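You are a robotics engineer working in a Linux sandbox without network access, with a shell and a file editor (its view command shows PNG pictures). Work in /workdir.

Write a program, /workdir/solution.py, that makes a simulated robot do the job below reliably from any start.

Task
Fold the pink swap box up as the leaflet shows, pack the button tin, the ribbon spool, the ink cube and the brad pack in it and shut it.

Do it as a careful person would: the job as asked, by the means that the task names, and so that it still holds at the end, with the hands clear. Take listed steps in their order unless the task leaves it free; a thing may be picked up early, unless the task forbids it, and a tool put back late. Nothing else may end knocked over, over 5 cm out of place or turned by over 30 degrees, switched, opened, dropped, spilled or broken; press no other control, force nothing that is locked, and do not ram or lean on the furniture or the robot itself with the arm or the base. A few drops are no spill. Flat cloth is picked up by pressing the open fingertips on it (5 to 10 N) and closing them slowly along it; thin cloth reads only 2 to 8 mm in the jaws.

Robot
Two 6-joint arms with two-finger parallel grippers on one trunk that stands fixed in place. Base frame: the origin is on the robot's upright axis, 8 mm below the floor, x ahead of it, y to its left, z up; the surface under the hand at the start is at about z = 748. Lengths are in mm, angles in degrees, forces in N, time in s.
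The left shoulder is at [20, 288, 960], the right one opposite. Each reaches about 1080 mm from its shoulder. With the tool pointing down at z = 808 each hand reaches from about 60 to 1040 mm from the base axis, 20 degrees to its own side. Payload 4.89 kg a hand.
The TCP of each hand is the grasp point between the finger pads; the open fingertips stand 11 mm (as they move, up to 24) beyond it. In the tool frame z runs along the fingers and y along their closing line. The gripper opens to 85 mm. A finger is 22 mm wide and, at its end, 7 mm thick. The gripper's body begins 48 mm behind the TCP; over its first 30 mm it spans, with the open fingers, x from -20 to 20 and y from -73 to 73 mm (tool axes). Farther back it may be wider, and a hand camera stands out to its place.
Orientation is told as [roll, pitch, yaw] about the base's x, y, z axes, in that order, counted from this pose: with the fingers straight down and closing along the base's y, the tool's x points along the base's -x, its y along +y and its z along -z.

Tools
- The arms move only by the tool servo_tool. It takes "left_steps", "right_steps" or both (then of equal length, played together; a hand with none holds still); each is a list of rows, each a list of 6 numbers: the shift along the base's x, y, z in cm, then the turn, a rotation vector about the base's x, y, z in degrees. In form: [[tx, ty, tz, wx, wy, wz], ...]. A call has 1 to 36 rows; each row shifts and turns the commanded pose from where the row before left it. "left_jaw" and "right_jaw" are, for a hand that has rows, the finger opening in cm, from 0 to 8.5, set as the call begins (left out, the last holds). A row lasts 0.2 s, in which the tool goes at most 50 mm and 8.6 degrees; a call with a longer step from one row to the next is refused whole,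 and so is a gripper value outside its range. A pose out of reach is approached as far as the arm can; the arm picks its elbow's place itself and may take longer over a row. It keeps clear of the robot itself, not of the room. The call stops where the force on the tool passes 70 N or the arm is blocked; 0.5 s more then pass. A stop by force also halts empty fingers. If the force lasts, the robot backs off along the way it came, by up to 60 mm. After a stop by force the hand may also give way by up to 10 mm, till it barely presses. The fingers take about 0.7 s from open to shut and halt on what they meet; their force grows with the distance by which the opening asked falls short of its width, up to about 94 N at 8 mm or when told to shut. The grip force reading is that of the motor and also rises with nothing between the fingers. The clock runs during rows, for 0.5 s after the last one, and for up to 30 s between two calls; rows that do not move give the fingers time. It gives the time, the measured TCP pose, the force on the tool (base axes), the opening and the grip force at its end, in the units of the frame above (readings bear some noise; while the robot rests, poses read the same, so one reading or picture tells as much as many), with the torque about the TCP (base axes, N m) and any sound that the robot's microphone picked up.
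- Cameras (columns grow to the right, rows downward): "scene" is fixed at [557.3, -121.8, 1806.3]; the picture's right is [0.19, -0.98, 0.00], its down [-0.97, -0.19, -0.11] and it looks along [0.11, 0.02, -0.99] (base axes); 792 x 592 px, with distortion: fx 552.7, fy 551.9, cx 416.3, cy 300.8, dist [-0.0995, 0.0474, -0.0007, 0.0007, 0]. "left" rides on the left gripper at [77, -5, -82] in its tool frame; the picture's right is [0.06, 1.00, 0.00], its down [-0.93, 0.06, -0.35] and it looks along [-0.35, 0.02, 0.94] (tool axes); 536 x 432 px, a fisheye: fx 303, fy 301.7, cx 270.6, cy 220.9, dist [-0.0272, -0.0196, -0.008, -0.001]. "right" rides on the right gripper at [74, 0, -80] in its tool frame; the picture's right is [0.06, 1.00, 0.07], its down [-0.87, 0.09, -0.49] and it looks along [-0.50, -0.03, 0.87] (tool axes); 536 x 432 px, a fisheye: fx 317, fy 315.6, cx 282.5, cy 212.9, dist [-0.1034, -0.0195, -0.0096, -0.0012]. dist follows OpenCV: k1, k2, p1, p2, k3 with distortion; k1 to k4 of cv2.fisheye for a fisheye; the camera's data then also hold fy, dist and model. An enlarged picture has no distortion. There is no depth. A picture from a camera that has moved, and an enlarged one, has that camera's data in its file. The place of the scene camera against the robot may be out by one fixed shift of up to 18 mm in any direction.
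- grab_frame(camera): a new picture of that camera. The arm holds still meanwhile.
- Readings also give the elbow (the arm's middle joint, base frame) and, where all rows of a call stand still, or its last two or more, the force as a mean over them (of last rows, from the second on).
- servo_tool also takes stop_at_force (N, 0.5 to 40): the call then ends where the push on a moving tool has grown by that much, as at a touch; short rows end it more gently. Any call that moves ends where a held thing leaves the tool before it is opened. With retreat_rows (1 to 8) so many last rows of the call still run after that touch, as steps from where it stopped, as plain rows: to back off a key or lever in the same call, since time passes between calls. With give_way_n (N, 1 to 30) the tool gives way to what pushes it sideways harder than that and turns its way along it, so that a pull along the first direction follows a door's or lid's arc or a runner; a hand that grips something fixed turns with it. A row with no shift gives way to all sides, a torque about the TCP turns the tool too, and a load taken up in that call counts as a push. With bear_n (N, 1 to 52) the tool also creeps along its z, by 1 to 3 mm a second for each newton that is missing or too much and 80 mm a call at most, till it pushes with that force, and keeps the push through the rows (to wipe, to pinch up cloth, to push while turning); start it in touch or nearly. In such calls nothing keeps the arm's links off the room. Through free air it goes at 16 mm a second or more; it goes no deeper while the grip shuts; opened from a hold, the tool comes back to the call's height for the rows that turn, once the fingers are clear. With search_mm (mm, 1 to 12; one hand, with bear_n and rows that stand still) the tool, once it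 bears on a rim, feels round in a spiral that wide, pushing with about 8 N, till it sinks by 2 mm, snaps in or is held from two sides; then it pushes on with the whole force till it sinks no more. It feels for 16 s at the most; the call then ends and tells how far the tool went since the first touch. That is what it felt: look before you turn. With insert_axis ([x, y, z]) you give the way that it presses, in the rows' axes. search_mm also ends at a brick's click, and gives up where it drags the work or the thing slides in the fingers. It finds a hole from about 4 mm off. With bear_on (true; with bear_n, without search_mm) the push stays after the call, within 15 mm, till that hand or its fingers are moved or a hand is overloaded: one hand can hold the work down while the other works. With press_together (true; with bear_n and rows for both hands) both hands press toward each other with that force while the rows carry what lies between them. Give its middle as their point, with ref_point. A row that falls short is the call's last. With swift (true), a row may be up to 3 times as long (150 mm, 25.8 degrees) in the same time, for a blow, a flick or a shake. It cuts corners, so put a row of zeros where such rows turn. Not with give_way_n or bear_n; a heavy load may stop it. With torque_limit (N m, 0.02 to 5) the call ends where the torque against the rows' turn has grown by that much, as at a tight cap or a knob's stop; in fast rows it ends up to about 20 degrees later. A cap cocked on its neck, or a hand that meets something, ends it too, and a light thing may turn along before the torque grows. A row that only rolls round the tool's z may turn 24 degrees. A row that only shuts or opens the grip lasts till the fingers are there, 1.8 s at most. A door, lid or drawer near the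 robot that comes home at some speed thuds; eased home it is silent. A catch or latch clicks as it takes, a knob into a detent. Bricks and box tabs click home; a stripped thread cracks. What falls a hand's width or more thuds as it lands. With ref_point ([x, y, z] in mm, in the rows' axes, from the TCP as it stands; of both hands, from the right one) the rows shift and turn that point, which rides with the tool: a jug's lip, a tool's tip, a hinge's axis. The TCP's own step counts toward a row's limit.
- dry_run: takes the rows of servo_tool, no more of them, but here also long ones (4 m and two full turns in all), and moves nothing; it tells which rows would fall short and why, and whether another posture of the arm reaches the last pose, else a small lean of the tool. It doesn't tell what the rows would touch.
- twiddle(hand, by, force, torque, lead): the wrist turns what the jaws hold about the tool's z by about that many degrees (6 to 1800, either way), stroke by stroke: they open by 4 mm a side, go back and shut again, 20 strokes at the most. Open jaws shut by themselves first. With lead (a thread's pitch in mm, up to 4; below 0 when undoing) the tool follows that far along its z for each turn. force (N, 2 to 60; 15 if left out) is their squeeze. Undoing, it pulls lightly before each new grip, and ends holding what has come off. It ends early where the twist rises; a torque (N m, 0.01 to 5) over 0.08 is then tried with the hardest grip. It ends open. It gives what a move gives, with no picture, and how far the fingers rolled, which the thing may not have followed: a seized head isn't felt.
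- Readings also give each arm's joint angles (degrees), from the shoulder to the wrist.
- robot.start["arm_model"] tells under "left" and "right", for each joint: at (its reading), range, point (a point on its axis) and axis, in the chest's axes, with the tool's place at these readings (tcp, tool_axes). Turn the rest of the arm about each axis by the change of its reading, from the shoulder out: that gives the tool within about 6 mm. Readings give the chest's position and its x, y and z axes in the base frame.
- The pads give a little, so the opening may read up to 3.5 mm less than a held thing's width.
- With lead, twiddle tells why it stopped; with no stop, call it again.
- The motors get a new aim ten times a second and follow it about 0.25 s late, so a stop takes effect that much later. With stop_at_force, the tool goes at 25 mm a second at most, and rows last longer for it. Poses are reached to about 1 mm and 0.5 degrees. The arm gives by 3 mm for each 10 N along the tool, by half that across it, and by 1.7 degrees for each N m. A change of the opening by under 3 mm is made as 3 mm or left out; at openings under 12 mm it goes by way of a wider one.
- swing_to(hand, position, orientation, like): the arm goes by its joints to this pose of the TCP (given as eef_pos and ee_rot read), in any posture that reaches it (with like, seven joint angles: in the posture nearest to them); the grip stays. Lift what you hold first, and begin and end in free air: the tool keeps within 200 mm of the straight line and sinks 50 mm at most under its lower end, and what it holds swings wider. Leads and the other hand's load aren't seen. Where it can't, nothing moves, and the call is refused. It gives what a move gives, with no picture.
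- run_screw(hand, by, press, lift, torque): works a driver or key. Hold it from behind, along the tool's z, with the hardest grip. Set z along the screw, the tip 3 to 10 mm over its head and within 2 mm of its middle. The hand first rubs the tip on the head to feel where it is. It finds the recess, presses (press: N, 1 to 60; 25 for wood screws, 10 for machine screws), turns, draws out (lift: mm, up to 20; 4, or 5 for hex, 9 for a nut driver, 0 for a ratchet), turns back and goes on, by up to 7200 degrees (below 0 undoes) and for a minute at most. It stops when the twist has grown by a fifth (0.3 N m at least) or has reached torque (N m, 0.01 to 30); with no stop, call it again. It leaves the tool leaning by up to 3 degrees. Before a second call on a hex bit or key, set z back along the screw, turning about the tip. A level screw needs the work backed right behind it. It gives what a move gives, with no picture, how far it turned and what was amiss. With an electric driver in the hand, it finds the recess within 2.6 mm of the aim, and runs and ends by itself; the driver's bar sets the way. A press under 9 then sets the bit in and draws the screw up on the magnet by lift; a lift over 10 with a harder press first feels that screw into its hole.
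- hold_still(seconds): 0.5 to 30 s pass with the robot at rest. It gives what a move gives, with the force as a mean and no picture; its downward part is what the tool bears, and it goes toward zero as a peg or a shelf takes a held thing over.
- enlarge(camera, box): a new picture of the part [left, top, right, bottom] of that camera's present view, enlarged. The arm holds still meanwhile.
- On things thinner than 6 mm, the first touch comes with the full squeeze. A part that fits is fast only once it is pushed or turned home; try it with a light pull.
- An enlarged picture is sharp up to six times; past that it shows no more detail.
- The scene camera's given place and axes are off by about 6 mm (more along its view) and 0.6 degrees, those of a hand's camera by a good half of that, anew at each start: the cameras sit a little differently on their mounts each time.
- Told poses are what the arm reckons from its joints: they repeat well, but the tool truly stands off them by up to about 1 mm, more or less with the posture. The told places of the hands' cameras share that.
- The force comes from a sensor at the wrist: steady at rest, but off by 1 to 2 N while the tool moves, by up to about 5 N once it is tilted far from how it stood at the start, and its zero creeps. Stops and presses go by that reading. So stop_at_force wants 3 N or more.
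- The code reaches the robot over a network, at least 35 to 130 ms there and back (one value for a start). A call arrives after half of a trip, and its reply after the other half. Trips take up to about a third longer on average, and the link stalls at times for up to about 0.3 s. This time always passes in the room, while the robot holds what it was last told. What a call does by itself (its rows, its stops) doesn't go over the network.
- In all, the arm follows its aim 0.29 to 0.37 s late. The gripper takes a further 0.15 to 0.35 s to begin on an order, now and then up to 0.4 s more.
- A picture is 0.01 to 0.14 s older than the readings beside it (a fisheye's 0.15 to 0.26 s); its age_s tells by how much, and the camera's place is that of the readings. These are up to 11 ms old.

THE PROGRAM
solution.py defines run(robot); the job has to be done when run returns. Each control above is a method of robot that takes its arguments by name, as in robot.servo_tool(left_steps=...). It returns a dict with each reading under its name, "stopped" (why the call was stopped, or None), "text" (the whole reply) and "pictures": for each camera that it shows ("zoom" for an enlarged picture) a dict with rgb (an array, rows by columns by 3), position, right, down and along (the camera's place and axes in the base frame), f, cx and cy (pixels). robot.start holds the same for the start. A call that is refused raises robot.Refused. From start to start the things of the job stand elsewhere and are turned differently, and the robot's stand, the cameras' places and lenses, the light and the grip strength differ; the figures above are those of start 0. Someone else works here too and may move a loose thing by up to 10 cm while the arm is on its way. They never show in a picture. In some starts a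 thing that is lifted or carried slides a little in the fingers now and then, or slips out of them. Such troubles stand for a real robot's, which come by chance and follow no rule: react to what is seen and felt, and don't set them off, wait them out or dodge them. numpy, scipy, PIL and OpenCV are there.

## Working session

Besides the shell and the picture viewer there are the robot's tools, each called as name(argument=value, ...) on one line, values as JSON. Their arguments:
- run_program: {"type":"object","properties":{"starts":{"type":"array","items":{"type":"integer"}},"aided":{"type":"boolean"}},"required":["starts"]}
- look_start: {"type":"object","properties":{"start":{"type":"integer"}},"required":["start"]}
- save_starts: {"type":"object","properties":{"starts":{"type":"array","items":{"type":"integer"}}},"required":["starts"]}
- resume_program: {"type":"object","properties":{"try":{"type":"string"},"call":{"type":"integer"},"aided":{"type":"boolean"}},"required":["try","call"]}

Start 0 reads:
t: 0.0
left_eef_pos: [544.3, 133.8, 1048.9]
left_ee_rot: [0.1, 0.0, 0.0]
left_ft_force: [0.0, 0.0, 0.0]
left_ft_torque: [0.0, 0.0, 0.0]
left_opening: 85.2
left_grasp_force: 0.0
left_joint angles: [16.8, 8.8, 0.0, 94.4, 103.1, 90.0, 16.8]
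left_elbow: [119.9, 395.0, 1380.1]
right_eef_pos: [526.3, -496.1, 1026.0]
right_ee_rot: [0.0, 0.0, 0.0]
right_ft_force: [0.0, 0.0, 0.0]
right_ft_torque: [0.0, 0.0, 0.0]
right_opening: 85.2
right_grasp_force: 0.0
right_joint angles: [-25.8, -2.9, 0.0, 110.2, 107.3, 90.0, -25.8]
right_elbow: [43.8, -403.9, 1384.0]
chest position: [0.2, 0.1, 960.0]
chest axes: [[1.0, 0.0, 0.0], [0.0, 1.0, 0.0], [0.0, 0.0, 1.0]]
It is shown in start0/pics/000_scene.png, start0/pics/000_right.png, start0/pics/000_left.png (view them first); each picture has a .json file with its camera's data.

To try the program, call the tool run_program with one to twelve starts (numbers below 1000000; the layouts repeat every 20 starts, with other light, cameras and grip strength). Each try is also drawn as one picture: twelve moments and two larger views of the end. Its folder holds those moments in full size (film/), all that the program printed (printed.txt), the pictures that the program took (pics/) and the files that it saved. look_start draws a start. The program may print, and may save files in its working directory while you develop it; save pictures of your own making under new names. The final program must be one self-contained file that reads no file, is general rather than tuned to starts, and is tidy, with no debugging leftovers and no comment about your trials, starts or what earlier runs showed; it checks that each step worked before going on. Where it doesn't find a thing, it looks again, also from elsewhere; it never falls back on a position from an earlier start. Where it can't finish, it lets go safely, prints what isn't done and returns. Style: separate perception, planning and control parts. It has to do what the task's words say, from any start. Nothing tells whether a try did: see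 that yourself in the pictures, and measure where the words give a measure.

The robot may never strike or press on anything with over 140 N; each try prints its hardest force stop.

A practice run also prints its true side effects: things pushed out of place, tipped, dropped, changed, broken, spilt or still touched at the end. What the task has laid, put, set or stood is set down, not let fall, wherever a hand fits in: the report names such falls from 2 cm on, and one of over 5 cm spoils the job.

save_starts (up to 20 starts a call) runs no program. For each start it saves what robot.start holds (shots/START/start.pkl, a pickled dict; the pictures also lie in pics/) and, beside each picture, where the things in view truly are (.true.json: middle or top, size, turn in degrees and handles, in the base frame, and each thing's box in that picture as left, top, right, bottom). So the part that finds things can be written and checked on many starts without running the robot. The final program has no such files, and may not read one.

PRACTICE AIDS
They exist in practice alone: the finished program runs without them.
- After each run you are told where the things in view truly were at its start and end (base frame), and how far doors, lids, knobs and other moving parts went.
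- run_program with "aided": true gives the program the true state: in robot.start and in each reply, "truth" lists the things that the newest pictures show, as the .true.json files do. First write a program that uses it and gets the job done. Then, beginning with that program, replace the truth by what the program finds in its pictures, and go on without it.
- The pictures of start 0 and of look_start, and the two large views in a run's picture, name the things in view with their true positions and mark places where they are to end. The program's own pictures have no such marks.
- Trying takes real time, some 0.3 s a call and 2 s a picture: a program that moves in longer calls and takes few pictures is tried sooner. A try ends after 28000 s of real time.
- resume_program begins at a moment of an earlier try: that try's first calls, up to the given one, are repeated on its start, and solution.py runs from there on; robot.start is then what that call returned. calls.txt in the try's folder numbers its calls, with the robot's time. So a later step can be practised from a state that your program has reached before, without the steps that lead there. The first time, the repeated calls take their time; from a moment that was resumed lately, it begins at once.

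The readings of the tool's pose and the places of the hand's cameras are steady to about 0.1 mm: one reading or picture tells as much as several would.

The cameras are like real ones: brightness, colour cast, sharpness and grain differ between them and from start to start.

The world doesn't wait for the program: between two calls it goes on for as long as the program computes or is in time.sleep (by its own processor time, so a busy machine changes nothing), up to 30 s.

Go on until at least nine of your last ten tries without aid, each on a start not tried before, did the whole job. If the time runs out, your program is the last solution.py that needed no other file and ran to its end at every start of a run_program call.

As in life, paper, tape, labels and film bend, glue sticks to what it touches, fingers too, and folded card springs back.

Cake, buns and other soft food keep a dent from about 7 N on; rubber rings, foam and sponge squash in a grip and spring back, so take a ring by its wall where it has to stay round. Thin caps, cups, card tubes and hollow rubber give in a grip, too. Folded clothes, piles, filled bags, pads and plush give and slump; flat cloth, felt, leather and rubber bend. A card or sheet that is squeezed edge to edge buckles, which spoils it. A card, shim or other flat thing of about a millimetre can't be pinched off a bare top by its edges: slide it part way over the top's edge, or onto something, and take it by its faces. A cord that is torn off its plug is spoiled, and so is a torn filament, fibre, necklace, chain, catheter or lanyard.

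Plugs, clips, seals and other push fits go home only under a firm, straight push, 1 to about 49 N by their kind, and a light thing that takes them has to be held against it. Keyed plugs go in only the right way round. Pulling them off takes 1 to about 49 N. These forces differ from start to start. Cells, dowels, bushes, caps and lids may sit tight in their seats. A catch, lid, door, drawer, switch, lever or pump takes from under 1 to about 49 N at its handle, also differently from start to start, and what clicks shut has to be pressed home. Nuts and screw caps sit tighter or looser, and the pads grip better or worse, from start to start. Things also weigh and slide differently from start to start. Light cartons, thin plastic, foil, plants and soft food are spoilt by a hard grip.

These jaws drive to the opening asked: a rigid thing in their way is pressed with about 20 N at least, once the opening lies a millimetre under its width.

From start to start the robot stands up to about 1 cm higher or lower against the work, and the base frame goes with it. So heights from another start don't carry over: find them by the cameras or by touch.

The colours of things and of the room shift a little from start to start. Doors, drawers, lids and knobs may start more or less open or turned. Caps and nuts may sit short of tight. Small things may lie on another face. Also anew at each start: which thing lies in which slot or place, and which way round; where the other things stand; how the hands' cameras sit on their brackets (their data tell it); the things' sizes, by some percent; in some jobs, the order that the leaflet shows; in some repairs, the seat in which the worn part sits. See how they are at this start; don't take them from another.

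```bash
cd /workdir && ls -laR . | head -50 && cat start0/pics/*.json; nproc; free -g; python3 -c "import cv2, numpy, scipy; print(cv2.__version__, numpy.__version__, scipy.__version__)"
```

```text
.:
total 16
drwxr-xr-x  4 agent agent 4096 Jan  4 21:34 .
drwxr-xr-x 22 root  root  4096 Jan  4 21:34 ..
drwxr-xr-x  2 agent agent 4096 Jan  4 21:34 pics
drwxr-xr-x  3 agent agent 4096 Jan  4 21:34 start0

./pics:
total 8
drwxr-xr-x 2 agent agent 4096 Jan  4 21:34 .
drwxr-xr-x 4 agent agent 4096 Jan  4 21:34 ..

./start0:
total 12
drwxr-xr-x 3 agent agent 4096 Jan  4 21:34 .
drwxr-xr-x 4 agent agent 4096 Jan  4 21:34 ..
drwxr-xr-x 2 agent agent 4096 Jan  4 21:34 pics

./start0/pics:
total 1284
drwxr-xr-x 2 agent agent   4096 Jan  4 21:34 .
drwxr-xr-x 3 agent agent   4096 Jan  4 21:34 ..
-rw-r--r-- 1 agent agent    271 Jan  1  1970 000_left.json
-rw-r--r-- 1 agent agent 315176 Jan  1  1970 000_left.png
-rw-r--r-- 1 agent agent    277 Jan  1  1970 000_right.json
-rw-r--r-- 1 agent agent 314358 Jan  1  1970 000_right.png
-rw-r--r-- 1 agent agent    274 Jan  1  1970 000_scene.json
-rw-r--r-- 1 agent agent 661179 Jan  1  1970 000_scene.png
{"position": [468.2, 129.0, 1131.2], "right": [-0.0598, 0.9983, 0.001], "down": [0.9348, 0.0556, 0.3509], "along": [0.3502, 0.0218, -0.9364], "f": 303.0, "cx": 270.6, "cy": 220.9, "fy": 301.7, "dist": [-0.0272, -0.0196, -0.008, -0.001], "model": "fisheye", "age_s": 0.23}{"position": [453.7, -496.5, 1106.0], "right": [-0.0594, 0.9959, -0.0682], "down": [0.8653, 0.0854, 0.494], "along": [0.4978, -0.0297, -0.8668], "f": 317.0, "cx": 282.5, "cy": 212.9, "fy": 315.6, "dist": [-0.1034, -0.0195, -0.0096, -0.0012], "model": "fisheye", "age_s": 0.193}{"position": [557.3, -121.8, 1806.3], "right": [0.1943, -0.9809, 0.0], "down": [-0.9746, -0.193, -0.1134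], "along": [0.1112, 0.022, -0.9936], "f": 552.7, "cx": 416.3, "cy": 300.8, "fy": 551.9, "dist": [-0.0995, 0.0474, -0.0007, 0.0007, 0], "model": "radial", "age_s": 0.106}2
               total        used        free      shared  buff/cache   available
Mem:               3           0           3           0           0           3
Swap:              0           0           0
4.12.0 2.3.5 1.16.1
```

View /workdir/start0/pics/000_scene.png

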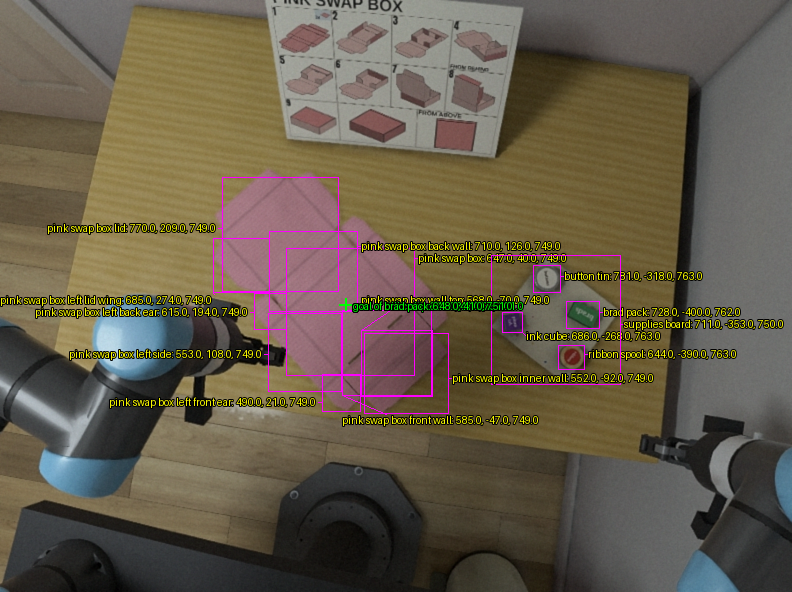

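View /workdir/start0/pics/000_right.png

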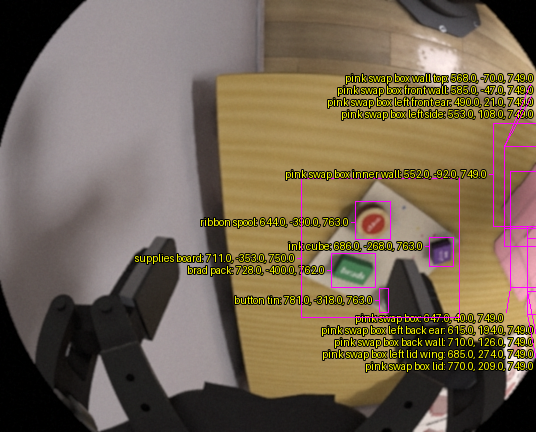

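View /workdir/start0/pics/000_left.png

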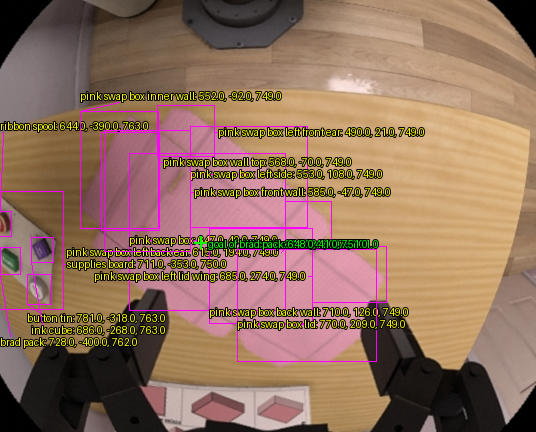

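save_starts(starts=[0,1,2,3,4,5,6,7,8,9,10,11,12,13,14,15,16,17,18,19])

```text
shots/0: start.pkl, pics/000_scene.true.json, pics/000_right.true.json, pics/000_left.true.json
shots/1: start.pkl, pics/000_scene.true.json, pics/000_right.true.json, pics/000_left.true.json
shots/2: start.pkl, pics/000_scene.true.json, pics/000_right.true.json, pics/000_left.true.json
shots/3: start.pkl, pics/000_scene.true.json, pics/000_right.true.json, pics/000_left.true.json
shots/4: start.pkl, pics/000_scene.true.json, pics/000_right.true.json, pics/000_left.true.json
shots/5: start.pkl, pics/000_scene.true.json, pics/000_right.true.json, pics/000_left.true.json
shots/6: start.pkl, pics/000_scene.true.json, pics/000_right.true.json, pics/000_left.true.json
shots/7: start.pkl, pics/000_scene.true.json, pics/000_right.true.json, pics/000_left.true.json
shots/8: start.pkl, pics/000_scene.true.json, pics/000_right.true.json, pics/000_left.true.json
shots/9: start.pkl, pics/000_scene.true.json, pics/000_right.true.json, pics/000_left.true.json
shots/10: start.pkl, pics/000_scene.true.json, pics/000_right.true.json, pics/000_left.true.json
shots/11: start.pkl, pics/000_scene.true.json, pics/000_right.true.json, pics/000_left.true.json
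shots/12: start.pkl, pics/000_scene.true.json, pics/000_right.true.json, pics/000_left.true.json
shots/13: start.pkl, pics/000_scene.true.json, pics/000_right.true.json, pics/000_left.true.json
shots/14: start.pkl, pics/000_scene.true.json, pics/000_right.true.json, pics/000_left.true.json
shots/15: start.pkl, pics/000_scene.true.json, pics/000_right.true.json, pics/000_left.true.json
shots/16: start.pkl, pics/000_scene.true.json, pics/000_right.true.json, pics/000_left.true.json
shots/17: start.pkl, pics/000_scene.true.json, pics/000_right.true.json, pics/000_left.true.json
shots/18: start.pkl, pics/000_scene.true.json, pics/000_right.true.json, pics/000_left.true.json
shots/19: start.pkl, pics/000_scene.true.json, pics/000_right.true.json, pics/000_left.true.json
```

```bash
cd /workdir && ls -R shots/0; cat shots/0/pics/000_scene.true.json; echo; python3 -c "
import pickle
d=pickle.load(open('shots/0/start.pkl','rb'))
for k,v in d.items():
    if k=='pictures':
        for c,p in v.items(): print(c,{a:(b if a!='rgb' else b.shape) for a,b in p.items()})
    else: print(k,v)
"
```

```text
shots/0:
pics
start.pkl

shots/0/pics:
000_left.json
000_left.png
000_left.true.json
000_right.json
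000_right.png
000_right.true.json
000_scene.json
000_scene.png
000_scene.true.json
{"time_s": 0.0, "things": [{"name": "pink swap box", "centre": [647.0, 40.0, 749.0], "size": [183.0, 163.0, 3.0], "yaw": -36.0, "tilt": 0, "foot_top_z": [748.0, 751.0], "box": [286, 248, 414, 375]}, {"name": "button tin", "centre": [781.0, -318.0, 763.0], "size": [49.0, 49.0, 20.0], "yaw": -160.0, "tilt": 0, "foot_top_z": [753.0, 774.0], "box": [533, 265, 560, 292]}, {"name": "pink swap box inside", "top": [648.0, 41.0, 751.0], "size": [156.0, 126.0], "yaw": -36.0}, {"name": "ribbon spool", "centre": [644.0, -390.0, 763.0], "size": [44.0, 44.0, 19.0], "yaw": 150.0, "tilt": 0, "foot_top_z": [753.0, 773.0], "box": [558, 345, 584, 369]}, {"name": "ink cube", "centre": [686.0, -268.0, 763.0], "size": [32.0, 32.0, 20.0], "yaw": -159.0, "tilt": 0, "foot_top_z": [753.0, 773.0], "box": [502, 312, 522, 332]}, {"name": "brad pack", "centre": [728.0, -400.0, 762.0], "size": [51.0, 33.0, 17.0], "yaw": 73.0, "tilt": 0, "foot_top_z": [753.0, 770.0], "box": [566, 301, 599, 328]}, {"name": "pink swap box left side", "centre": [553.0, 108.0, 749.0], "moves": "turns", "axis": [0.59, 0.81, 0.0], "pivot": [573.0, 94.0, 749.0], "now": 0.0, "shut_open": [90.0, 0.0], "box": [268, 313, 341, 391]}, {"name": "pink swap box left back ear", "centre": [615.0, 194.0, 749.0], "handles": [[636.0, 206.0, 749.0]], "moves": "turns", "axis": [0.81, -0.59, 0.0], "pivot": [598.0, 172.0, 749.0], "now": 0.0, "shut_open": [90.0, 0.0], "box": [254, 293, 286, 329]}, {"name": "pink swap box left front ear", "centre": [490.0, 21.0, 749.0], "handles": [[485.0, -3.0, 749.0]], "moves": "turns", "axis": [-0.81, 0.59, 0.0], "pivot": [507.0, 45.0, 749.0], "now": -0.0, "shut_open": [90.0, 0.0], "box": [322, 374, 360, 411]}, {"name": "pink swap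 box back wall", "centre": [710.0, 126.0, 749.0], "moves": "turns", "axis": [0.81, -0.59, 0.0], "pivot": [695.0, 106.0, 749.0], "now": -0.0, "shut_open": [90.0, 0.0], "box": [269, 231, 357, 311]}, {"name": "pink swap box front wall", "centre": [585.0, -47.0, 749.0], "moves": "turns", "axis": [-0.81, 0.59, 0.0], "pivot": [600.0, -26.0, 749.0], "now": -0.0, "shut_open": [90.0, 0.0], "box": [342, 310, 431, 395]}, {"name": "pink swap box left lid wing", "centre": [685.0, 274.0, 749.0], "handles": [[680.0, 292.0, 749.0]], "moves": "turns", "axis": [0.59, 0.81, 0.0], "pivot": [699.0, 260.0, 749.0], "now": 0.0, "shut_open": [90.0, 0.0], "box": [213, 238, 269, 292]}, {"name": "supplies board", "centre": [711.0, -353.0, 750.0], "size": [179.0, 179.0, 6.0], "yaw": 154.0, "tilt": 0, "foot_top_z": [748.0, 753.0], "box": [491, 255, 620, 384]}, {"name": "pink swap box wall top", "centre": [568.0, -70.0, 749.0], "moves": "turns", "axis": [-0.81, 0.59, 0.0], "pivot": [570.0, -67.0, 749.0], "now": -0.0, "shut_open": [90.0, 0.0], "box": [361, 330, 432, 396]}, {"name": "pink swap box inner wall", "centre": [552.0, -92.0, 749.0], "handles": [[542.0, -106.0, 749.0]], "moves": "turns", "axis": [-0.81, 0.59, 0.0], "pivot": [566.0, -72.0, 749.0], "now": -0.0, "shut_open": [90.0, 0.0], "box": [364, 333, 448, 413]}, {"name": "pink swap box lid", "centre": [770.0, 209.0, 749.0], "moves": "turns", "axis": [0.81, -0.59, 0.0], "pivot": [725.0, 147.0, 749.0], "now": 0.0, "shut_open": [90.0, 0.0], "box": [222, 177, 338, 291]}]}
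stopped None
text t: 0.0
left_eef_pos: [544.3, 133.8, 1048.9]
left_ee_rot: [0.1, 0.0, 0.0]
left_ft_force: [0.0, 0.0, 0.0]
left_ft_torque: [0.0, 0.0, 0.0]
left_opening: 85.2
left_grasp_force: 0.0
left_joint angles: [16.8, 8.8, 0.0, 94.4, 103.1, 90.0, 16.8]
left_elbow: [119.9, 395.0, 1380.1]
right_eef_pos: [526.3, -496.1, 1026.0]
right_ee_rot: [0.0, 0.0, 0.0]
right_ft_force: [0.0, 0.0, 0.0]
right_ft_torque: [0.0, 0.0, 0.0]
right_opening: 85.2
right_grasp_force: 0.0
right_joint angles: [-25.8, -2.9, 0.0, 110.2, 107.3, 90.0, -25.8]
right_elbow: [43.8, -403.9, 1384.0]
chest position: [0.2, 0.1, 960.0]
chest axes: [[1.0, 0.0, 0.0], [0.0, 1.0, 0.0], [0.0, 0.0, 1.0]]
t 0.0
left_eef_pos [544.3, 133.8, 1048.9]
left_ee_rot [0.1, 0.0, 0.0]
left_ft_force [0.0, 0.0, 0.0]
left_ft_torque [0.0, 0.0, 0.0]
left_opening 85.2
left_grasp_force 0.0
left_joint angles [16.8, 8.8, 0.0, 94.4, 103.1, 90.0, 16.8]
left_elbow [119.9, 395.0, 1380.1]
right_eef_pos [526.3, -496.1, 1026.0]
right_ee_rot [0.0, 0.0, 0.0]
right_ft_force [0.0, 0.0, 0.0]
right_ft_torque [0.0, 0.0, 0.0]
right_opening 85.2
right_grasp_force 0.0
right_joint angles [-25.8, -2.9, 0.0, 110.2, 107.3, 90.0, -25.8]
right_elbow [43.8, -403.9, 1384.0]
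chest position [0.2, 0.1, 960.0]
chest axes [[1.0, 0.0, 0.0], [0.0, 1.0, 0.0], [0.0, 0.0, 1.0]]
scene {'position': array([ 557.3, -121.8, 1806.3]), 'right': array([ 0.1943, -0.9809,  0.    ]), 'down': array([-0.9746, -0.193 , -0.1134]), 'along': array([ 0.1112,  0.022 , -0.9936]), 'f': 552.7, 'cx': 416.3, 'cy': 300.8, 'fy': 551.9, 'dist': array([-0.0995,  0.0474, -0.0007,  0.0007,  0.    ]), 'model': 'radial', 'age_s': 0.106, 'rgb': (592, 792, 3)}
right {'position': array([ 453.7, -496.5, 1106. ]), 'right': array([-0.0594,  0.9959, -0.0682]), 'down': array([0.8653, 0.0854, 0.494 ]), 'along': array([ 0.4978, -0.0297, -0.8668]), 'f': 317.0, 'cx': 282.5, 'cy': 212.9, 'fy': 315.6, 'dist': array([-0.1034, -0.0195, -0.0096, -0.0012]), 'model': 'fisheye', 'age_s': 0.193, 'rgb': (432, 536, 3)}
left {'position': array([ 468.2,  129. , 1131.2]), 'right': array([-0.0598,  0.9983,  0.001 ]), 'down': array([0.9348, 0.0556, 0.3509]), 'along': array([ 0.3502,  0.0218, -0.9364]), 'f': 303.0, 'cx': 270.6, 'cy': 220.9, 'fy': 301.7, 'dist': array([-0.0272, -0.0196, -0.008 , -0.001 ]), 'model': 'fisheye', 'age_s': 0.23, 'rgb': (432, 536, 3)}
arm_model {'left': {'at': [16.81, 8.75, 0.0, 94.38, 103.08, 90.05, 16.78], 'range': [[-170.0, 170.0], [-95.0, 112.0], [0.0, 0.0], [2.0, 164.0], [-66.0, 273.0], [-170.0, 170.0], [-175.0, 175.0]], 'point': [[60.0, 420.0, 0.0], [20.1, 287.9, 0.0], [20.1, 287.9, 0.0], [119.9, 394.6, 420.1], [485.3, 284.2, 331.0], [448.6, 162.6, 331.0], [544.3, 133.8, 230.9]], 'axis': [[0.0, 0.0, -1.0], [0.2892, 0.9573, 0.0], [0.0, 0.0, 0.0], [0.2892, 0.9573, 0.0], [-0.2892, -0.9573, 0.0], [0.9573, -0.2892, -0.0009], [0.0006, -0.0011, 1.0]], 'slides': [False, False, False, False, False, False, False], 'tcp': [544.2, 133.9, 88.9], 'tool_axes': [[-1.0, 0.0006, 0.0006], [0.0006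, 1.0, 0.0011], [-0.0006, 0.0011, -1.0]]}, 'right': {'at': [-25.76, -2.86, 0.0, 110.17, 107.34, 90.0, -25.76], 'range': [[-170.0, 170.0], [-95.0, 112.0], [0.0, 0.0], [2.0, 164.0], [-66.0, 273.0], [-170.0, 170.0], [-175.0, 175.0]], 'point': [[60.0, -420.0, 0.0], [120.0, -295.7, 0.0], [120.0, -295.7, 0.0], [44.0, -404.5, 424.5], [381.0, -567.1, 307.8], [436.2, -452.7, 307.8], [526.3, -496.2, 207.8]], 'axis': [[0.0, 0.0, 1.0], [0.4345, 0.9007, 0.0], [0.0, 0.0, 0.0], [0.4345, 0.9007, 0.0], [-0.4345, -0.9007, 0.0], [-0.9007, 0.4345, -0.0004], [0.0003, -0.0002, -1.0]], 'slides': [False, False, False, False, False, False, False], 'tcp': [526.4, -496.2, 65.8], 'tool_axes': [[-1.0, 0.0, -0.0003], [0.0, 1.0, -0.0002], [0.0003, -0.0002, -1.0]]}}
```

```bash
cd /workdir && mkdir -p dev && python3 -c "
import json,pickle,numpy as np
from PIL import Image
ims=[]
for s in range(20):
    d=pickle.load(open(f'shots/{s}/start.pkl','rb'))
    t=json.load(open(f'shots/{s}/pics/000_scene.true.json'))['things']
    T={x['name']:x for x in t}
    print(s,d['left_eef_pos'],d['right_eef_pos'],d['pictures']['scene']['position'],d['pictures']['scene']['f'],d['pictures']['scene']['rgb'].shape)
    for x in t:
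        if 'moves' not in x: print('    ',x['name'],x.get('centre',x.get('top')),x['size'],x['yaw'],x.get('tilt'),x.get('foot_top_z'))
    print('    ',[(x['name'][14:],x['now']) for x in t if 'moves' in x])
    ims.append(Image.fromarray(d['pictures']['scene']['rgb']).resize((660,494)))
for k in range(0,20,6):
    M=Image.new('RGB',(1980,988))
    for i,im in enumerate(ims[k:k+6]): M.paste(im,((i%3)*660,(i//3)*494))
    M.save(f'dev/scenes{k}.png')
"
```

```text
0 [544.3, 133.8, 1048.9] [526.3, -496.1, 1026.0] [ 557.3 -121.8 1806.3] 552.7 (592, 792, 3)
     pink swap box [647.0, 40.0, 749.0] [183.0, 163.0, 3.0] -36.0 0 [748.0, 751.0]
     button tin [781.0, -318.0, 763.0] [49.0, 49.0, 20.0] -160.0 0 [753.0, 774.0]
     pink swap box inside [648.0, 41.0, 751.0] [156.0, 126.0] -36.0 None None
     ribbon spool [644.0, -390.0, 763.0] [44.0, 44.0, 19.0] 150.0 0 [753.0, 773.0]
     ink cube [686.0, -268.0, 763.0] [32.0, 32.0, 20.0] -159.0 0 [753.0, 773.0]
     brad pack [728.0, -400.0, 762.0] [51.0, 33.0, 17.0] 73.0 0 [753.0, 770.0]
     supplies board [711.0, -353.0, 750.0] [179.0, 179.0, 6.0] 154.0 0 [748.0, 753.0]
     [('left side', 0.0), ('left back ear', 0.0), ('left front ear', -0.0), ('back wall', -0.0), ('front wall', -0.0), ('left lid wing', 0.0), ('wall top', -0.0), ('inner wall', -0.0), ('lid', 0.0)]
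1 [645.0, 73.2, 994.7] [512.1, -351.1, 1054.5] [ 465.6  -90.1 1830.5] 565.0 (592, 792, 3)
     pink swap box [570.0, 82.0, 737.0] [183.0, 163.0, 3.0] 7.0 0 [735.0, 738.0]
     button tin [551.0, -240.0, 751.0] [49.0, 49.0, 20.0] -163.0 0 [741.0, 761.0]
     pink swap box inside [570.0, 84.0, 738.0] [156.0, 126.0] 7.0 None None
     ribbon spool [431.0, -270.0, 751.0] [39.0, 39.0, 20.0] -162.0 0 [741.0, 761.0]
     ink cube [487.0, -202.0, 751.0] [35.0, 35.0, 20.0] -45.0 0 [741.0, 761.0]
     brad pack [519.0, -313.0, 751.0] [56.0, 37.0, 19.0] 20.0 0 [741.0, 760.0]
     supplies board [508.0, -251.0, 738.0] [177.0, 177.0, 6.0] 156.0 0 [735.0, 741.0]
     [('right side', 0.0), ('right front ear', -0.0), ('front wall', -0.0), ('right back ear', 0.0), ('wall top', -0.0), ('back wall', -0.0), ('inner wall', -0.0), ('left side', 0.0), ('left front ear', -0.0)]
2 [661.1, 56.9, 984.4] [644.5, -449.8, 1039.3] [ 376.   -80.2 1766.7] 595.7 (592, 792, 3)
     pink swap box [619.0, 73.0, 750.0] [183.0, 163.0, 3.0] -22.0 0 [749.0, 752.0]
     button tin [644.0, -370.0, 765.0] [48.0, 48.0, 20.0] 70.0 0 [755.0, 775.0]
     pink swap box inside [620.0, 75.0, 752.0] [156.0, 126.0] -22.0 None None
     ribbon spool [596.0, -256.0, 764.0] [41.0, 41.0, 19.0] -110.0 0 [755.0, 774.0]
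     ink cube [679.0, -313.0, 765.0] [32.0, 32.0, 20.0] 156.0 0 [755.0, 775.0]
     brad pack [579.0, -330.0, 764.0] [52.0, 34.0, 17.0] -95.0 0 [755.0, 772.0]
     [('right side', 0.0), ('back wall', -0.0), ('front wall', -0.0), ('right back ear', 0.0), ('right front ear', -0.0), ('wall top', -0.0), ('left side', 0.0), ('inner wall', -0.0), ('left back ear', 0.0), ('left front ear', -0.0)]
3 [554.8, 79.5, 987.1] [432.8, -356.6, 1013.6] [ 486.9 -190.3 1760.9] 468.7 (592, 792, 3)
     pink swap box [583.0, 54.0, 750.0] [183.0, 163.0, 3.0] -56.0 0 [749.0, 752.0]
     button tin [498.0, -277.0, 764.0] [45.0, 45.0, 19.0] -164.0 0 [754.0, 774.0]
     pink swap box inside [585.0, 55.0, 752.0] [156.0, 126.0] -56.0 None None
     ribbon spool [620.0, -291.0, 764.0] [39.0, 39.0, 19.0] 59.0 0 [754.0, 773.0]
     ink cube [562.0, -307.0, 765.0] [33.0, 33.0, 21.0] 2.0 0 [754.0, 775.0]
     brad pack [530.0, -212.0, 764.0] [48.0, 31.0, 18.0] -130.0 0 [754.0, 773.0]
     supplies board [556.0, -278.0, 752.0] [160.0, 160.0, 6.0] -37.0 0 [749.0, 754.0]
     [('left side', 0.0), ('front wall', -0.0), ('back wall', -0.0), ('left front ear', -0.0), ('wall top', -0.0), ('left back ear', 0.0), ('right side', 0.0), ('inner wall', -0.0), ('right front ear', -0.0)]
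4 [542.9, 138.3, 1031.5] [566.4, -346.8, 1075.5] [ 495.5 -292.7 1754. ] 544.7 (592, 792, 3)
     pink swap box [565.0, 141.0, 734.0] [183.0, 163.0, 3.0] -13.0 0 [733.0, 736.0]
     button tin [577.0, -287.0, 748.0] [42.0, 42.0, 18.0] 39.0 0 [739.0, 757.0]
     pink swap box inside [566.0, 143.0, 736.0] [156.0, 126.0] -13.0 None None
     ribbon spool [639.0, -171.0, 749.0] [41.0, 41.0, 21.0] -131.0 0 [739.0, 760.0]
     ink cube [648.0, -253.0, 748.0] [32.0, 32.0, 18.0] 100.0 0 [739.0, 757.0]
     brad pack [554.0, -194.0, 748.0] [56.0, 37.0, 18.0] -144.0 0 [739.0, 756.0]
     [('left side', 0.0), ('front wall', -0.0), ('back wall', -0.0), ('wall top', -0.0), ('right side', 0.0), ('left front ear', -0.0), ('left back ear', 0.0), ('inner wall', -0.0), ('right front ear', -0.0), ('right back ear', 0.0)]
5 [560.3, -12.5, 1077.9] [455.6, -491.1, 993.2] [ 306.1 -225.8 1779.9] 557.3 (592, 792, 3)
     pink swap box [506.0, -50.0, 750.0] [183.0, 163.0, 3.0] -35.0 0 [749.0, 752.0]
     button tin [501.0, -291.0, 765.0] [46.0, 46.0, 20.0] -13.0 0 [755.0, 775.0]
     pink swap box inside [507.0, -49.0, 752.0] [156.0, 126.0] -35.0 None None
     ribbon spool [617.0, -351.0, 764.0] [41.0, 41.0, 19.0] 139.0 0 [755.0, 773.0]
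     ink cube [584.0, -260.0, 764.0] [33.0, 33.0, 18.0] -81.0 0 [755.0, 772.0]
     brad pack [546.0, -365.0, 763.0] [50.0, 32.0, 17.0] 142.0 0 [755.0, 772.0]
     supplies board [570.0, -330.0, 752.0] [169.0, 169.0, 6.0] 109.0 0 [749.0, 755.0]
     [('back wall', -0.0), ('right back ear', 0.0), ('right side', 0.0), ('left back ear', 0.0), ('lid', 0.0), ('left side', 0.0), ('front wall', -0.0), ('right lid wing', 0.0), ('right front ear', -0.0)]
6 [560.6, 11.6, 1057.9] [555.3, -420.3, 1005.6] [ 583.3 -420.4 1716.4] 637.4 (592, 792, 3)
     pink swap box [611.0, -58.0, 740.0] [183.0, 163.0, 3.0] -109.0 0 [738.0, 741.0]
     button tin [693.0, -408.0, 753.0] [46.0, 46.0, 18.0] -71.0 0 [744.0, 762.0]
     pink swap box inside [612.0, -59.0, 741.0] [156.0, 126.0] -109.0 None None
     ribbon spool [616.0, -286.0, 753.0] [45.0, 45.0, 19.0] 48.0 0 [744.0, 763.0]
     ink cube [629.0, -364.0, 754.0] [34.0, 34.0, 19.0] 37.0 0 [744.0, 763.0]
     brad pack [698.0, -310.0, 752.0] [51.0, 33.0, 17.0] -52.0 0 [744.0, 761.0]
     supplies board [661.0, -344.0, 741.0] [179.0, 179.0, 6.0] -104.0 0 [738.0, 744.0]
     [('front wall', -0.0), ('left front ear', -0.0), ('wall top', -0.0), ('left side', 0.0), ('inner wall', -0.0), ('right front ear', -0.0), ('right back ear', 0.0), ('right side', 0.0), ('back wall', -0.0)]
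7 [646.4, -1.6, 970.3] [550.0, -553.2, 1027.2] [ 490.1 -164.3 1776.8] 642.5 (592, 792, 3)
     pink swap box [679.0, -21.0, 731.0] [183.0, 163.0, 3.0] -33.0 0 [730.0, 733.0]
     button tin [634.0, -370.0, 745.0] [43.0, 43.0, 18.0] -161.0 0 [736.0, 754.0]
     pink swap box inside [680.0, -19.0, 733.0] [156.0, 126.0] -33.0 None None
     ribbon spool [752.0, -381.0, 745.0] [42.0, 42.0, 19.0] -21.0 0 [736.0, 754.0]
     ink cube [744.0, -321.0, 745.0] [36.0, 36.0, 19.0] -60.0 0 [736.0, 755.0]
     brad pack [690.0, -459.0, 745.0] [53.0, 35.0, 18.0] -147.0 0 [736.0, 754.0]
     [('left side', 0.0), ('front wall', -0.0), ('back wall', -0.0), ('left front ear', -0.0), ('left back ear', 0.0), ('wall top', -0.0), ('right side', 0.0), ('inner wall', -0.0), ('right front ear', -0.0), ('right back ear', 0.0)]
8 [556.7, -65.6, 1044.1] [430.9, -467.8, 1016.1] [ 569.5 -456.1 1773.2] 617.9 (592, 792, 3)
     pink swap box [593.0, -113.0, 751.0] [183.0, 163.0, 3.0] -109.0 0 [749.0, 752.0]
     button tin [682.0, -403.0, 765.0] [42.0, 42.0, 20.0] 18.0 0 [755.0, 776.0]
     pink swap box inside [595.0, -114.0, 752.0] [156.0, 126.0] -109.0 None None
     ribbon spool [644.0, -327.0, 765.0] [43.0, 43.0, 20.0] -37.0 0 [755.0, 775.0]
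     ink cube [577.0, -334.0, 765.0] [37.0, 37.0, 19.0] 96.0 0 [755.0, 774.0]
     brad pack [583.0, -442.0, 763.0] [52.0, 34.0, 17.0] 3.0 0 [755.0, 772.0]
     supplies board [630.0, -384.0, 752.0] [159.0, 159.0, 6.0] 93.0 0 [749.0, 755.0]
     [('front wall', -0.0), ('wall top', -0.0), ('left side', 0.0), ('left front ear', -0.0), ('inner wall', -0.0), ('right side', 0.0), ('back wall', -0.0), ('right front ear', -0.0), ('left back ear', 0.0)]
9 [550.4, 107.4, 1063.2] [540.2, -382.1, 1043.8] [ 415.9 -225.8 1773.7] 461.7 (592, 792, 3)
     pink swap box [544.0, 93.0, 747.0] [183.0, 163.0, 3.0] -70.0 0 [745.0, 748.0]
     button tin [441.0, -205.0, 761.0] [44.0, 44.0, 20.0] 14.0 0 [751.0, 771.0]
     pink swap box inside [545.0, 94.0, 748.0] [156.0, 126.0] -70.0 None None
     ribbon spool [474.0, -332.0, 761.0] [45.0, 45.0, 20.0] 78.0 0 [751.0, 771.0]
     ink cube [434.0, -261.0, 761.0] [33.0, 33.0, 20.0] -11.0 0 [751.0, 771.0]
     brad pack [524.0, -224.0, 760.0] [50.0, 33.0, 18.0] -120.0 0 [751.0, 769.0]
     supplies board [471.0, -258.0, 748.0] [179.0, 179.0, 6.0] -120.0 0 [745.0, 751.0]
     [('back wall', -0.0), ('left side', 0.0), ('front wall', -0.0), ('right side', 0.0), ('left back ear', 0.0), ('wall top', -0.0), ('left front ear', -0.0), ('right back ear', 0.0), ('inner wall', -0.0)]
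10 [639.3, 105.4, 982.2] [461.1, -441.2, 1034.3] [ 461.1 -246.8 1723.7] 508.3 (592, 792, 3)
     pink swap box [596.0, -17.0, 732.0] [183.0, 163.0, 3.0] -74.0 0 [730.0, 733.0]
     button tin [644.0, -278.0, 745.0] [43.0, 43.0, 18.0] 26.0 0 [736.0, 754.0]
     pink swap box inside [598.0, -17.0, 733.0] [156.0, 126.0] -74.0 None None
     ribbon spool [657.0, -419.0, 746.0] [42.0, 42.0, 20.0] -134.0 0 [736.0, 757.0]
     ink cube [597.0, -359.0, 745.0] [32.0, 32.0, 18.0] 159.0 0 [736.0, 754.0]
     brad pack [688.0, -353.0, 745.0] [54.0, 35.0, 18.0] -136.0 0 [736.0, 754.0]
     [('left back ear', 0.0), ('left side', 0.0), ('back wall', -0.0), ('left lid wing', 0.0), ('lid', 0.0), ('left front ear', -0.0), ('front wall', -0.0), ('right back ear', 0.0), ('right side', 0.0), ('wall top', -0.0)]
11 [560.3, 21.4, 1046.5] [537.5, -483.4, 992.2] [  52.3 -161.8 2100.9] 735.6 (592, 792, 3)
     pink swap box [519.0, -1.0, 741.0] [183.0, 163.0, 3.0] -144.0 0 [740.0, 743.0]
     button tin [454.0, -421.0, 756.0] [48.0, 48.0, 19.0] 32.0 0 [746.0, 765.0]
     pink swap box inside [520.0, -3.0, 743.0] [156.0, 126.0] -144.0 None None
     ribbon spool [414.0, -314.0, 757.0] [45.0, 45.0, 21.0] -10.0 0 [746.0, 767.0]
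     ink cube [474.0, -344.0, 756.0] [36.0, 36.0, 19.0] 52.0 0 [746.0, 765.0]
     brad pack [390.0, -367.0, 755.0] [50.0, 33.0, 19.0] -16.0 0 [746.0, 765.0]
     supplies board [432.0, -366.0, 743.0] [158.0, 158.0, 6.0] 52.0 0 [740.0, 746.0]
     [('left side', 0.0), ('back wall', -0.0), ('front wall', -0.0), ('left back ear', 0.0), ('left front ear', -0.0), ('wall top', -0.0), ('right side', 0.0), ('inner wall', -0.0), ('right lid wing', 0.0)]
12 [641.4, 8.1, 1014.2] [567.4, -455.6, 995.2] [ 475.2 -389.5 1732.5] 644.6 (592, 792, 3)
     pink swap box [610.0, -37.0, 743.0] [183.0, 163.0, 3.0] -87.0 0 [741.0, 744.0]
     button tin [682.0, -399.0, 756.0] [46.0, 46.0, 18.0] -26.0 0 [747.0, 765.0]
     pink swap box inside [612.0, -37.0, 744.0] [156.0, 126.0] -87.0 None None
     ribbon spool [803.0, -363.0, 757.0] [44.0, 44.0, 20.0] 121.0 0 [747.0, 767.0]
     ink cube [704.0, -343.0, 757.0] [35.0, 35.0, 20.0] -49.0 0 [747.0, 767.0]
     brad pack [735.0, -432.0, 756.0] [50.0, 33.0, 17.0] -123.0 0 [747.0, 764.0]
     supplies board [744.0, -390.0, 744.0] [159.0, 159.0, 6.0] 147.0 0 [741.0, 747.0]
     [('left side', 0.0), ('back wall', -0.0), ('left back ear', 0.0), ('front wall', -0.0), ('left front ear', -0.0), ('right side', 0.0), ('wall top', -0.0), ('right back ear', 0.0), ('lid', 0.0)]
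13 [641.9, 207.1, 1092.5] [705.5, -339.5, 1015.7] [ 469.3   66.2 1816.2] 525.1 (592, 792, 3)
     pink swap box [486.0, 154.0, 751.0] [183.0, 163.0, 3.0] -81.0 0 [750.0, 753.0]
     button tin [634.0, -194.0, 765.0] [43.0, 43.0, 18.0] 137.0 0 [756.0, 774.0]
     pink swap box inside [488.0, 154.0, 753.0] [156.0, 126.0] -81.0 None None
     ribbon spool [616.0, -89.0, 766.0] [43.0, 43.0, 20.0] 23.0 0 [756.0, 776.0]
     ink cube [666.0, -134.0, 765.0] [32.0, 32.0, 19.0] 141.0 0 [756.0, 775.0]
     brad pack [576.0, -155.0, 765.0] [50.0, 33.0, 18.0] -14.0 0 [756.0, 774.0]
     supplies board [628.0, -142.0, 753.0] [171.0, 171.0, 6.0] 38.0 0 [750.0, 756.0]
     [('lid', 0.0), ('back wall', -0.0), ('left lid wing', 0.0), ('left back ear', 0.0), ('right lid wing', 0.0), ('lid flap', 0.0), ('right back ear', 0.0), ('left side', 0.0), ('right side', 0.0)]
14 [559.7, -28.7, 1065.4] [272.0, -662.5, 1040.2] [ 237.7 -410.8 1773.1] 465.5 (592, 792, 3)
     pink swap box [503.0, -179.0, 750.0] [183.0, 163.0, 3.0] -55.0 0 [749.0, 752.0]
     button tin [374.0, -430.0, 765.0] [43.0, 43.0, 21.0] 73.0 0 [755.0, 776.0]
     pink swap box inside [505.0, -178.0, 752.0] [156.0, 126.0] -55.0 None None
     ribbon spool [415.0, -574.0, 765.0] [42.0, 42.0, 19.0] -76.0 0 [755.0, 774.0]
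     ink cube [342.0, -563.0, 765.0] [34.0, 34.0, 20.0] 160.0 0 [755.0, 775.0]
     brad pack [440.0, -466.0, 764.0] [49.0, 32.0, 18.0] 127.0 0 [755.0, 773.0]
     supplies board [405.0, -509.0, 752.0] [183.0, 183.0, 6.0] -108.0 0 [749.0, 755.0]
     [('left back ear', 0.0), ('left lid wing', 0.0), ('back wall', -0.0), ('lid', 0.0), ('left side', 0.0), ('lid flap', 0.0), ('right back ear', 0.0), ('right lid wing', 0.0), ('left front ear', -0.0)]
15 [640.9, 86.8, 987.6] [619.1, -442.2, 1046.1] [ 517.  -281.8 1803.5] 431.0 (592, 792, 3)
     pink swap box [671.0, 24.0, 739.0] [183.0, 163.0, 3.0] 20.0 0 [737.0, 740.0]
     button tin [696.0, -286.0, 753.0] [46.0, 46.0, 19.0] 78.0 0 [743.0, 762.0]
     pink swap box inside [670.0, 26.0, 740.0] [156.0, 126.0] 20.0 None None
     ribbon spool [559.0, -368.0, 753.0] [41.0, 41.0, 19.0] 149.0 0 [743.0, 762.0]
     ink cube [594.0, -253.0, 753.0] [34.0, 34.0, 19.0] -5.0 0 [743.0, 763.0]
     brad pack [646.0, -361.0, 752.0] [53.0, 34.0, 18.0] -37.0 0 [743.0, 761.0]
     [('back wall', -0.0), ('left back ear', 0.0), ('right back ear', 0.0), ('left side', 0.0), ('lid', 0.0), ('right side', 0.0), ('left lid wing', 0.0), ('front wall', -0.0), ('right lid wing', 0.0), ('wall top', -0.0)]
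16 [615.8, 36.6, 983.7] [456.8, -421.9, 1086.7] [ 146.7    6.2 2122.2] 735.6 (592, 792, 3)
     pink swap box [544.0, -21.0, 746.0] [183.0, 163.0, 3.0] 28.0 0 [744.0, 747.0]
     button tin [603.0, -308.0, 760.0] [48.0, 48.0, 20.0] 95.0 0 [750.0, 770.0]
     pink swap box inside [544.0, -20.0, 747.0] [156.0, 126.0] 28.0 None None
     ribbon spool [573.0, -399.0, 760.0] [42.0, 42.0, 21.0] 170.0 0 [750.0, 771.0]
     ink cube [519.0, -333.0, 759.0] [35.0, 35.0, 18.0] 42.0 0 [750.0, 768.0]
     brad pack [638.0, -360.0, 758.0] [55.0, 36.0, 17.0] -157.0 0 [750.0, 767.0]
     [('right side', -0.0), ('right back ear', 0.0), ('right front ear', -0.0), ('back wall', -0.0), ('front wall', -0.0), ('wall top', -0.0), ('right lid wing', 0.0), ('inner wall', 0.0), ('left side', 0.0), ('lid', -0.0)]
17 [583.0, 533.0, 1071.7] [558.9, -47.1, 1028.5] [ 691.2   59.7 1782.6] 509.8 (592, 792, 3)
     pink swap box [692.0, 353.0, 732.0] [183.0, 163.0, 3.0] -30.0 0 [730.0, 733.0]
     button tin [935.0, 162.0, 746.0] [45.0, 45.0, 20.0] 81.0 0 [736.0, 756.0]
     pink swap box inside [693.0, 354.0, 733.0] [156.0, 126.0] -30.0 None None
     ribbon spool [813.0, 159.0, 746.0] [40.0, 40.0, 20.0] -156.0 0 [736.0, 755.0]
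     ink cube [865.0, 202.0, 745.0] [35.0, 35.0, 18.0] -155.0 0 [736.0, 754.0]
     brad pack [885.0, 105.0, 745.0] [55.0, 36.0, 19.0] 69.0 0 [736.0, 755.0]
     [('left back ear', 0.0), ('left side', 0.0), ('left lid wing', 0.0), ('back wall', -0.0), ('inner wall', -0.0), ('lid', 0.0), ('left front ear', -0.0), ('wall top', -0.0), ('right front ear', -0.0), ('front wall', -0.0)]
18 [496.0, 260.4, 1048.1] [699.9, -329.5, 983.9] [ 678.6  -83.6 1752.7] 604.5 (592, 792, 3)
     pink swap box [779.0, 248.0, 733.0] [183.0, 163.0, 3.0] 151.0 0 [732.0, 735.0]
     button tin [872.0, -94.0, 748.0] [46.0, 46.0, 18.0] -65.0 0 [738.0, 757.0]
     pink swap box inside [779.0, 246.0, 735.0] [156.0, 126.0] 151.0 None None
     ribbon spool [911.0, -197.0, 748.0] [42.0, 42.0, 19.0] 164.0 0 [738.0, 758.0]
     ink cube [845.0, -146.0, 748.0] [34.0, 34.0, 18.0] -33.0 0 [738.0, 757.0]
     brad pack [969.0, -107.0, 747.0] [53.0, 35.0, 18.0] -52.0 0 [738.0, 756.0]
     supplies board [914.0, -137.0, 735.0] [181.0, 181.0, 6.0] -119.0 0 [732.0, 738.0]
     [('right back ear', 0.0), ('right lid wing', 0.0), ('right side', 0.0), ('lid flap', 0.0), ('back wall', -0.0), ('lid', 0.0), ('right front ear', -0.0), ('left lid wing', 0.0)]
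19 [556.7, -68.1, 1058.2] [567.2, -531.5, 1048.2] [ 200.3 -291.6 2028.6] 765.5 (592, 792, 3)
     pink swap box [649.0, -106.0, 739.0] [183.0, 163.0, 3.0] -126.0 0 [737.0, 740.0]
     button tin [628.0, -379.0, 753.0] [49.0, 49.0, 19.0] -168.0 0 [744.0, 762.0]
     pink swap box inside [650.0, -107.0, 740.0] [156.0, 126.0] -126.0 None None
     ribbon spool [592.0, -507.0, 754.0] [43.0, 43.0, 21.0] 149.0 0 [744.0, 764.0]
     ink cube [546.0, -399.0, 753.0] [34.0, 34.0, 19.0] -147.0 0 [744.0, 763.0]
     brad pack [689.0, -419.0, 752.0] [51.0, 33.0, 17.0] 103.0 0 [744.0, 761.0]
     supplies board [624.0, -423.0, 740.0] [182.0, 182.0, 6.0] -156.0 0 [737.0, 744.0]
     [('front wall', -0.0), ('wall top', -0.0), ('inner wall', -0.0), ('right front ear', -0.0), ('right side', 0.0), ('left front ear', -0.0), ('left side', 0.0), ('back wall', -0.0), ('right back ear', 0.0)]
```

View /workdir/dev/scenes0.png

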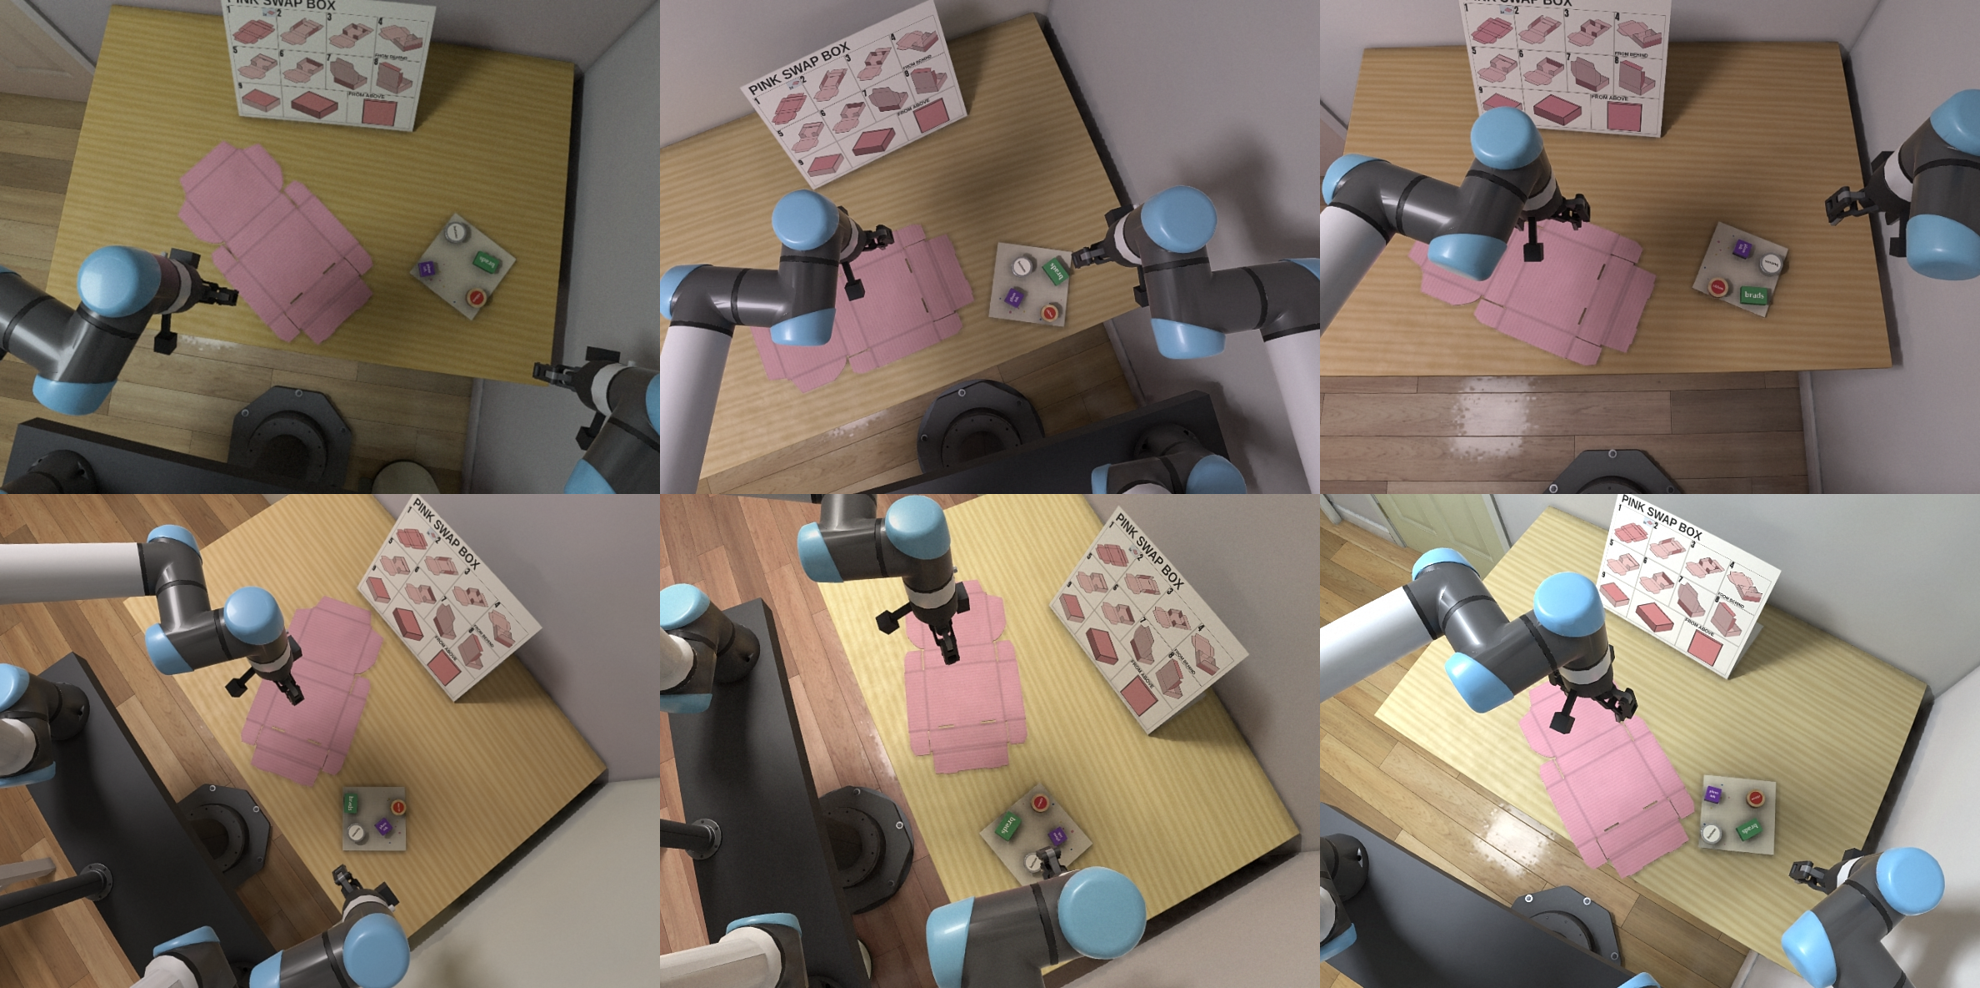

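```bash
cd /workdir && python3 -c "
import pickle
from PIL import Image
M=Image.new('RGB',(2000,1125))
for i,s in enumerate(range(6,20)):
    d=pickle.load(open(f'shots/{s}/start.pkl','rb'))
    M.paste(Image.fromarray(d['pictures']['scene']['rgb']).resize((400,300)),((i%5)*400,(i//5)*300))
M.crop((0,0,2000,900)).save('dev/scenesB.png')
"
cat > solution.py <<'E'
import numpy as np, pickle
from PIL import Image
def run(robot):
    out={}
    r=robot.servo_tool(left_steps=[[-1,4,1,0,0,0]]*8)
    print(r['text']); print(r.keys())
    boxes={'a':[262,0,400,70],'b':[390,0,530,80],'c':[268,50,400,110],'d':[385,55,520,120],'e':[275,95,400,160],'f':[390,95,520,165],'all':[255,0,535,165],'blank':[195,160,465,420]}
    for k,b in boxes.items():
        r=robot.enlarge(camera='scene',box=b)
        p=r['pictures']['zoom'];print(k,{a:(v if a!='rgb' else v.shape) for a,v in p.items()})
        Image.fromarray(p['rgb']).save(f'z_{k}.png')
        out[k]=p
    pickle.dump(out,open('z.pkl','wb'))
    print(robot.start.get('truth'))
E
```

```text
(no output)
```

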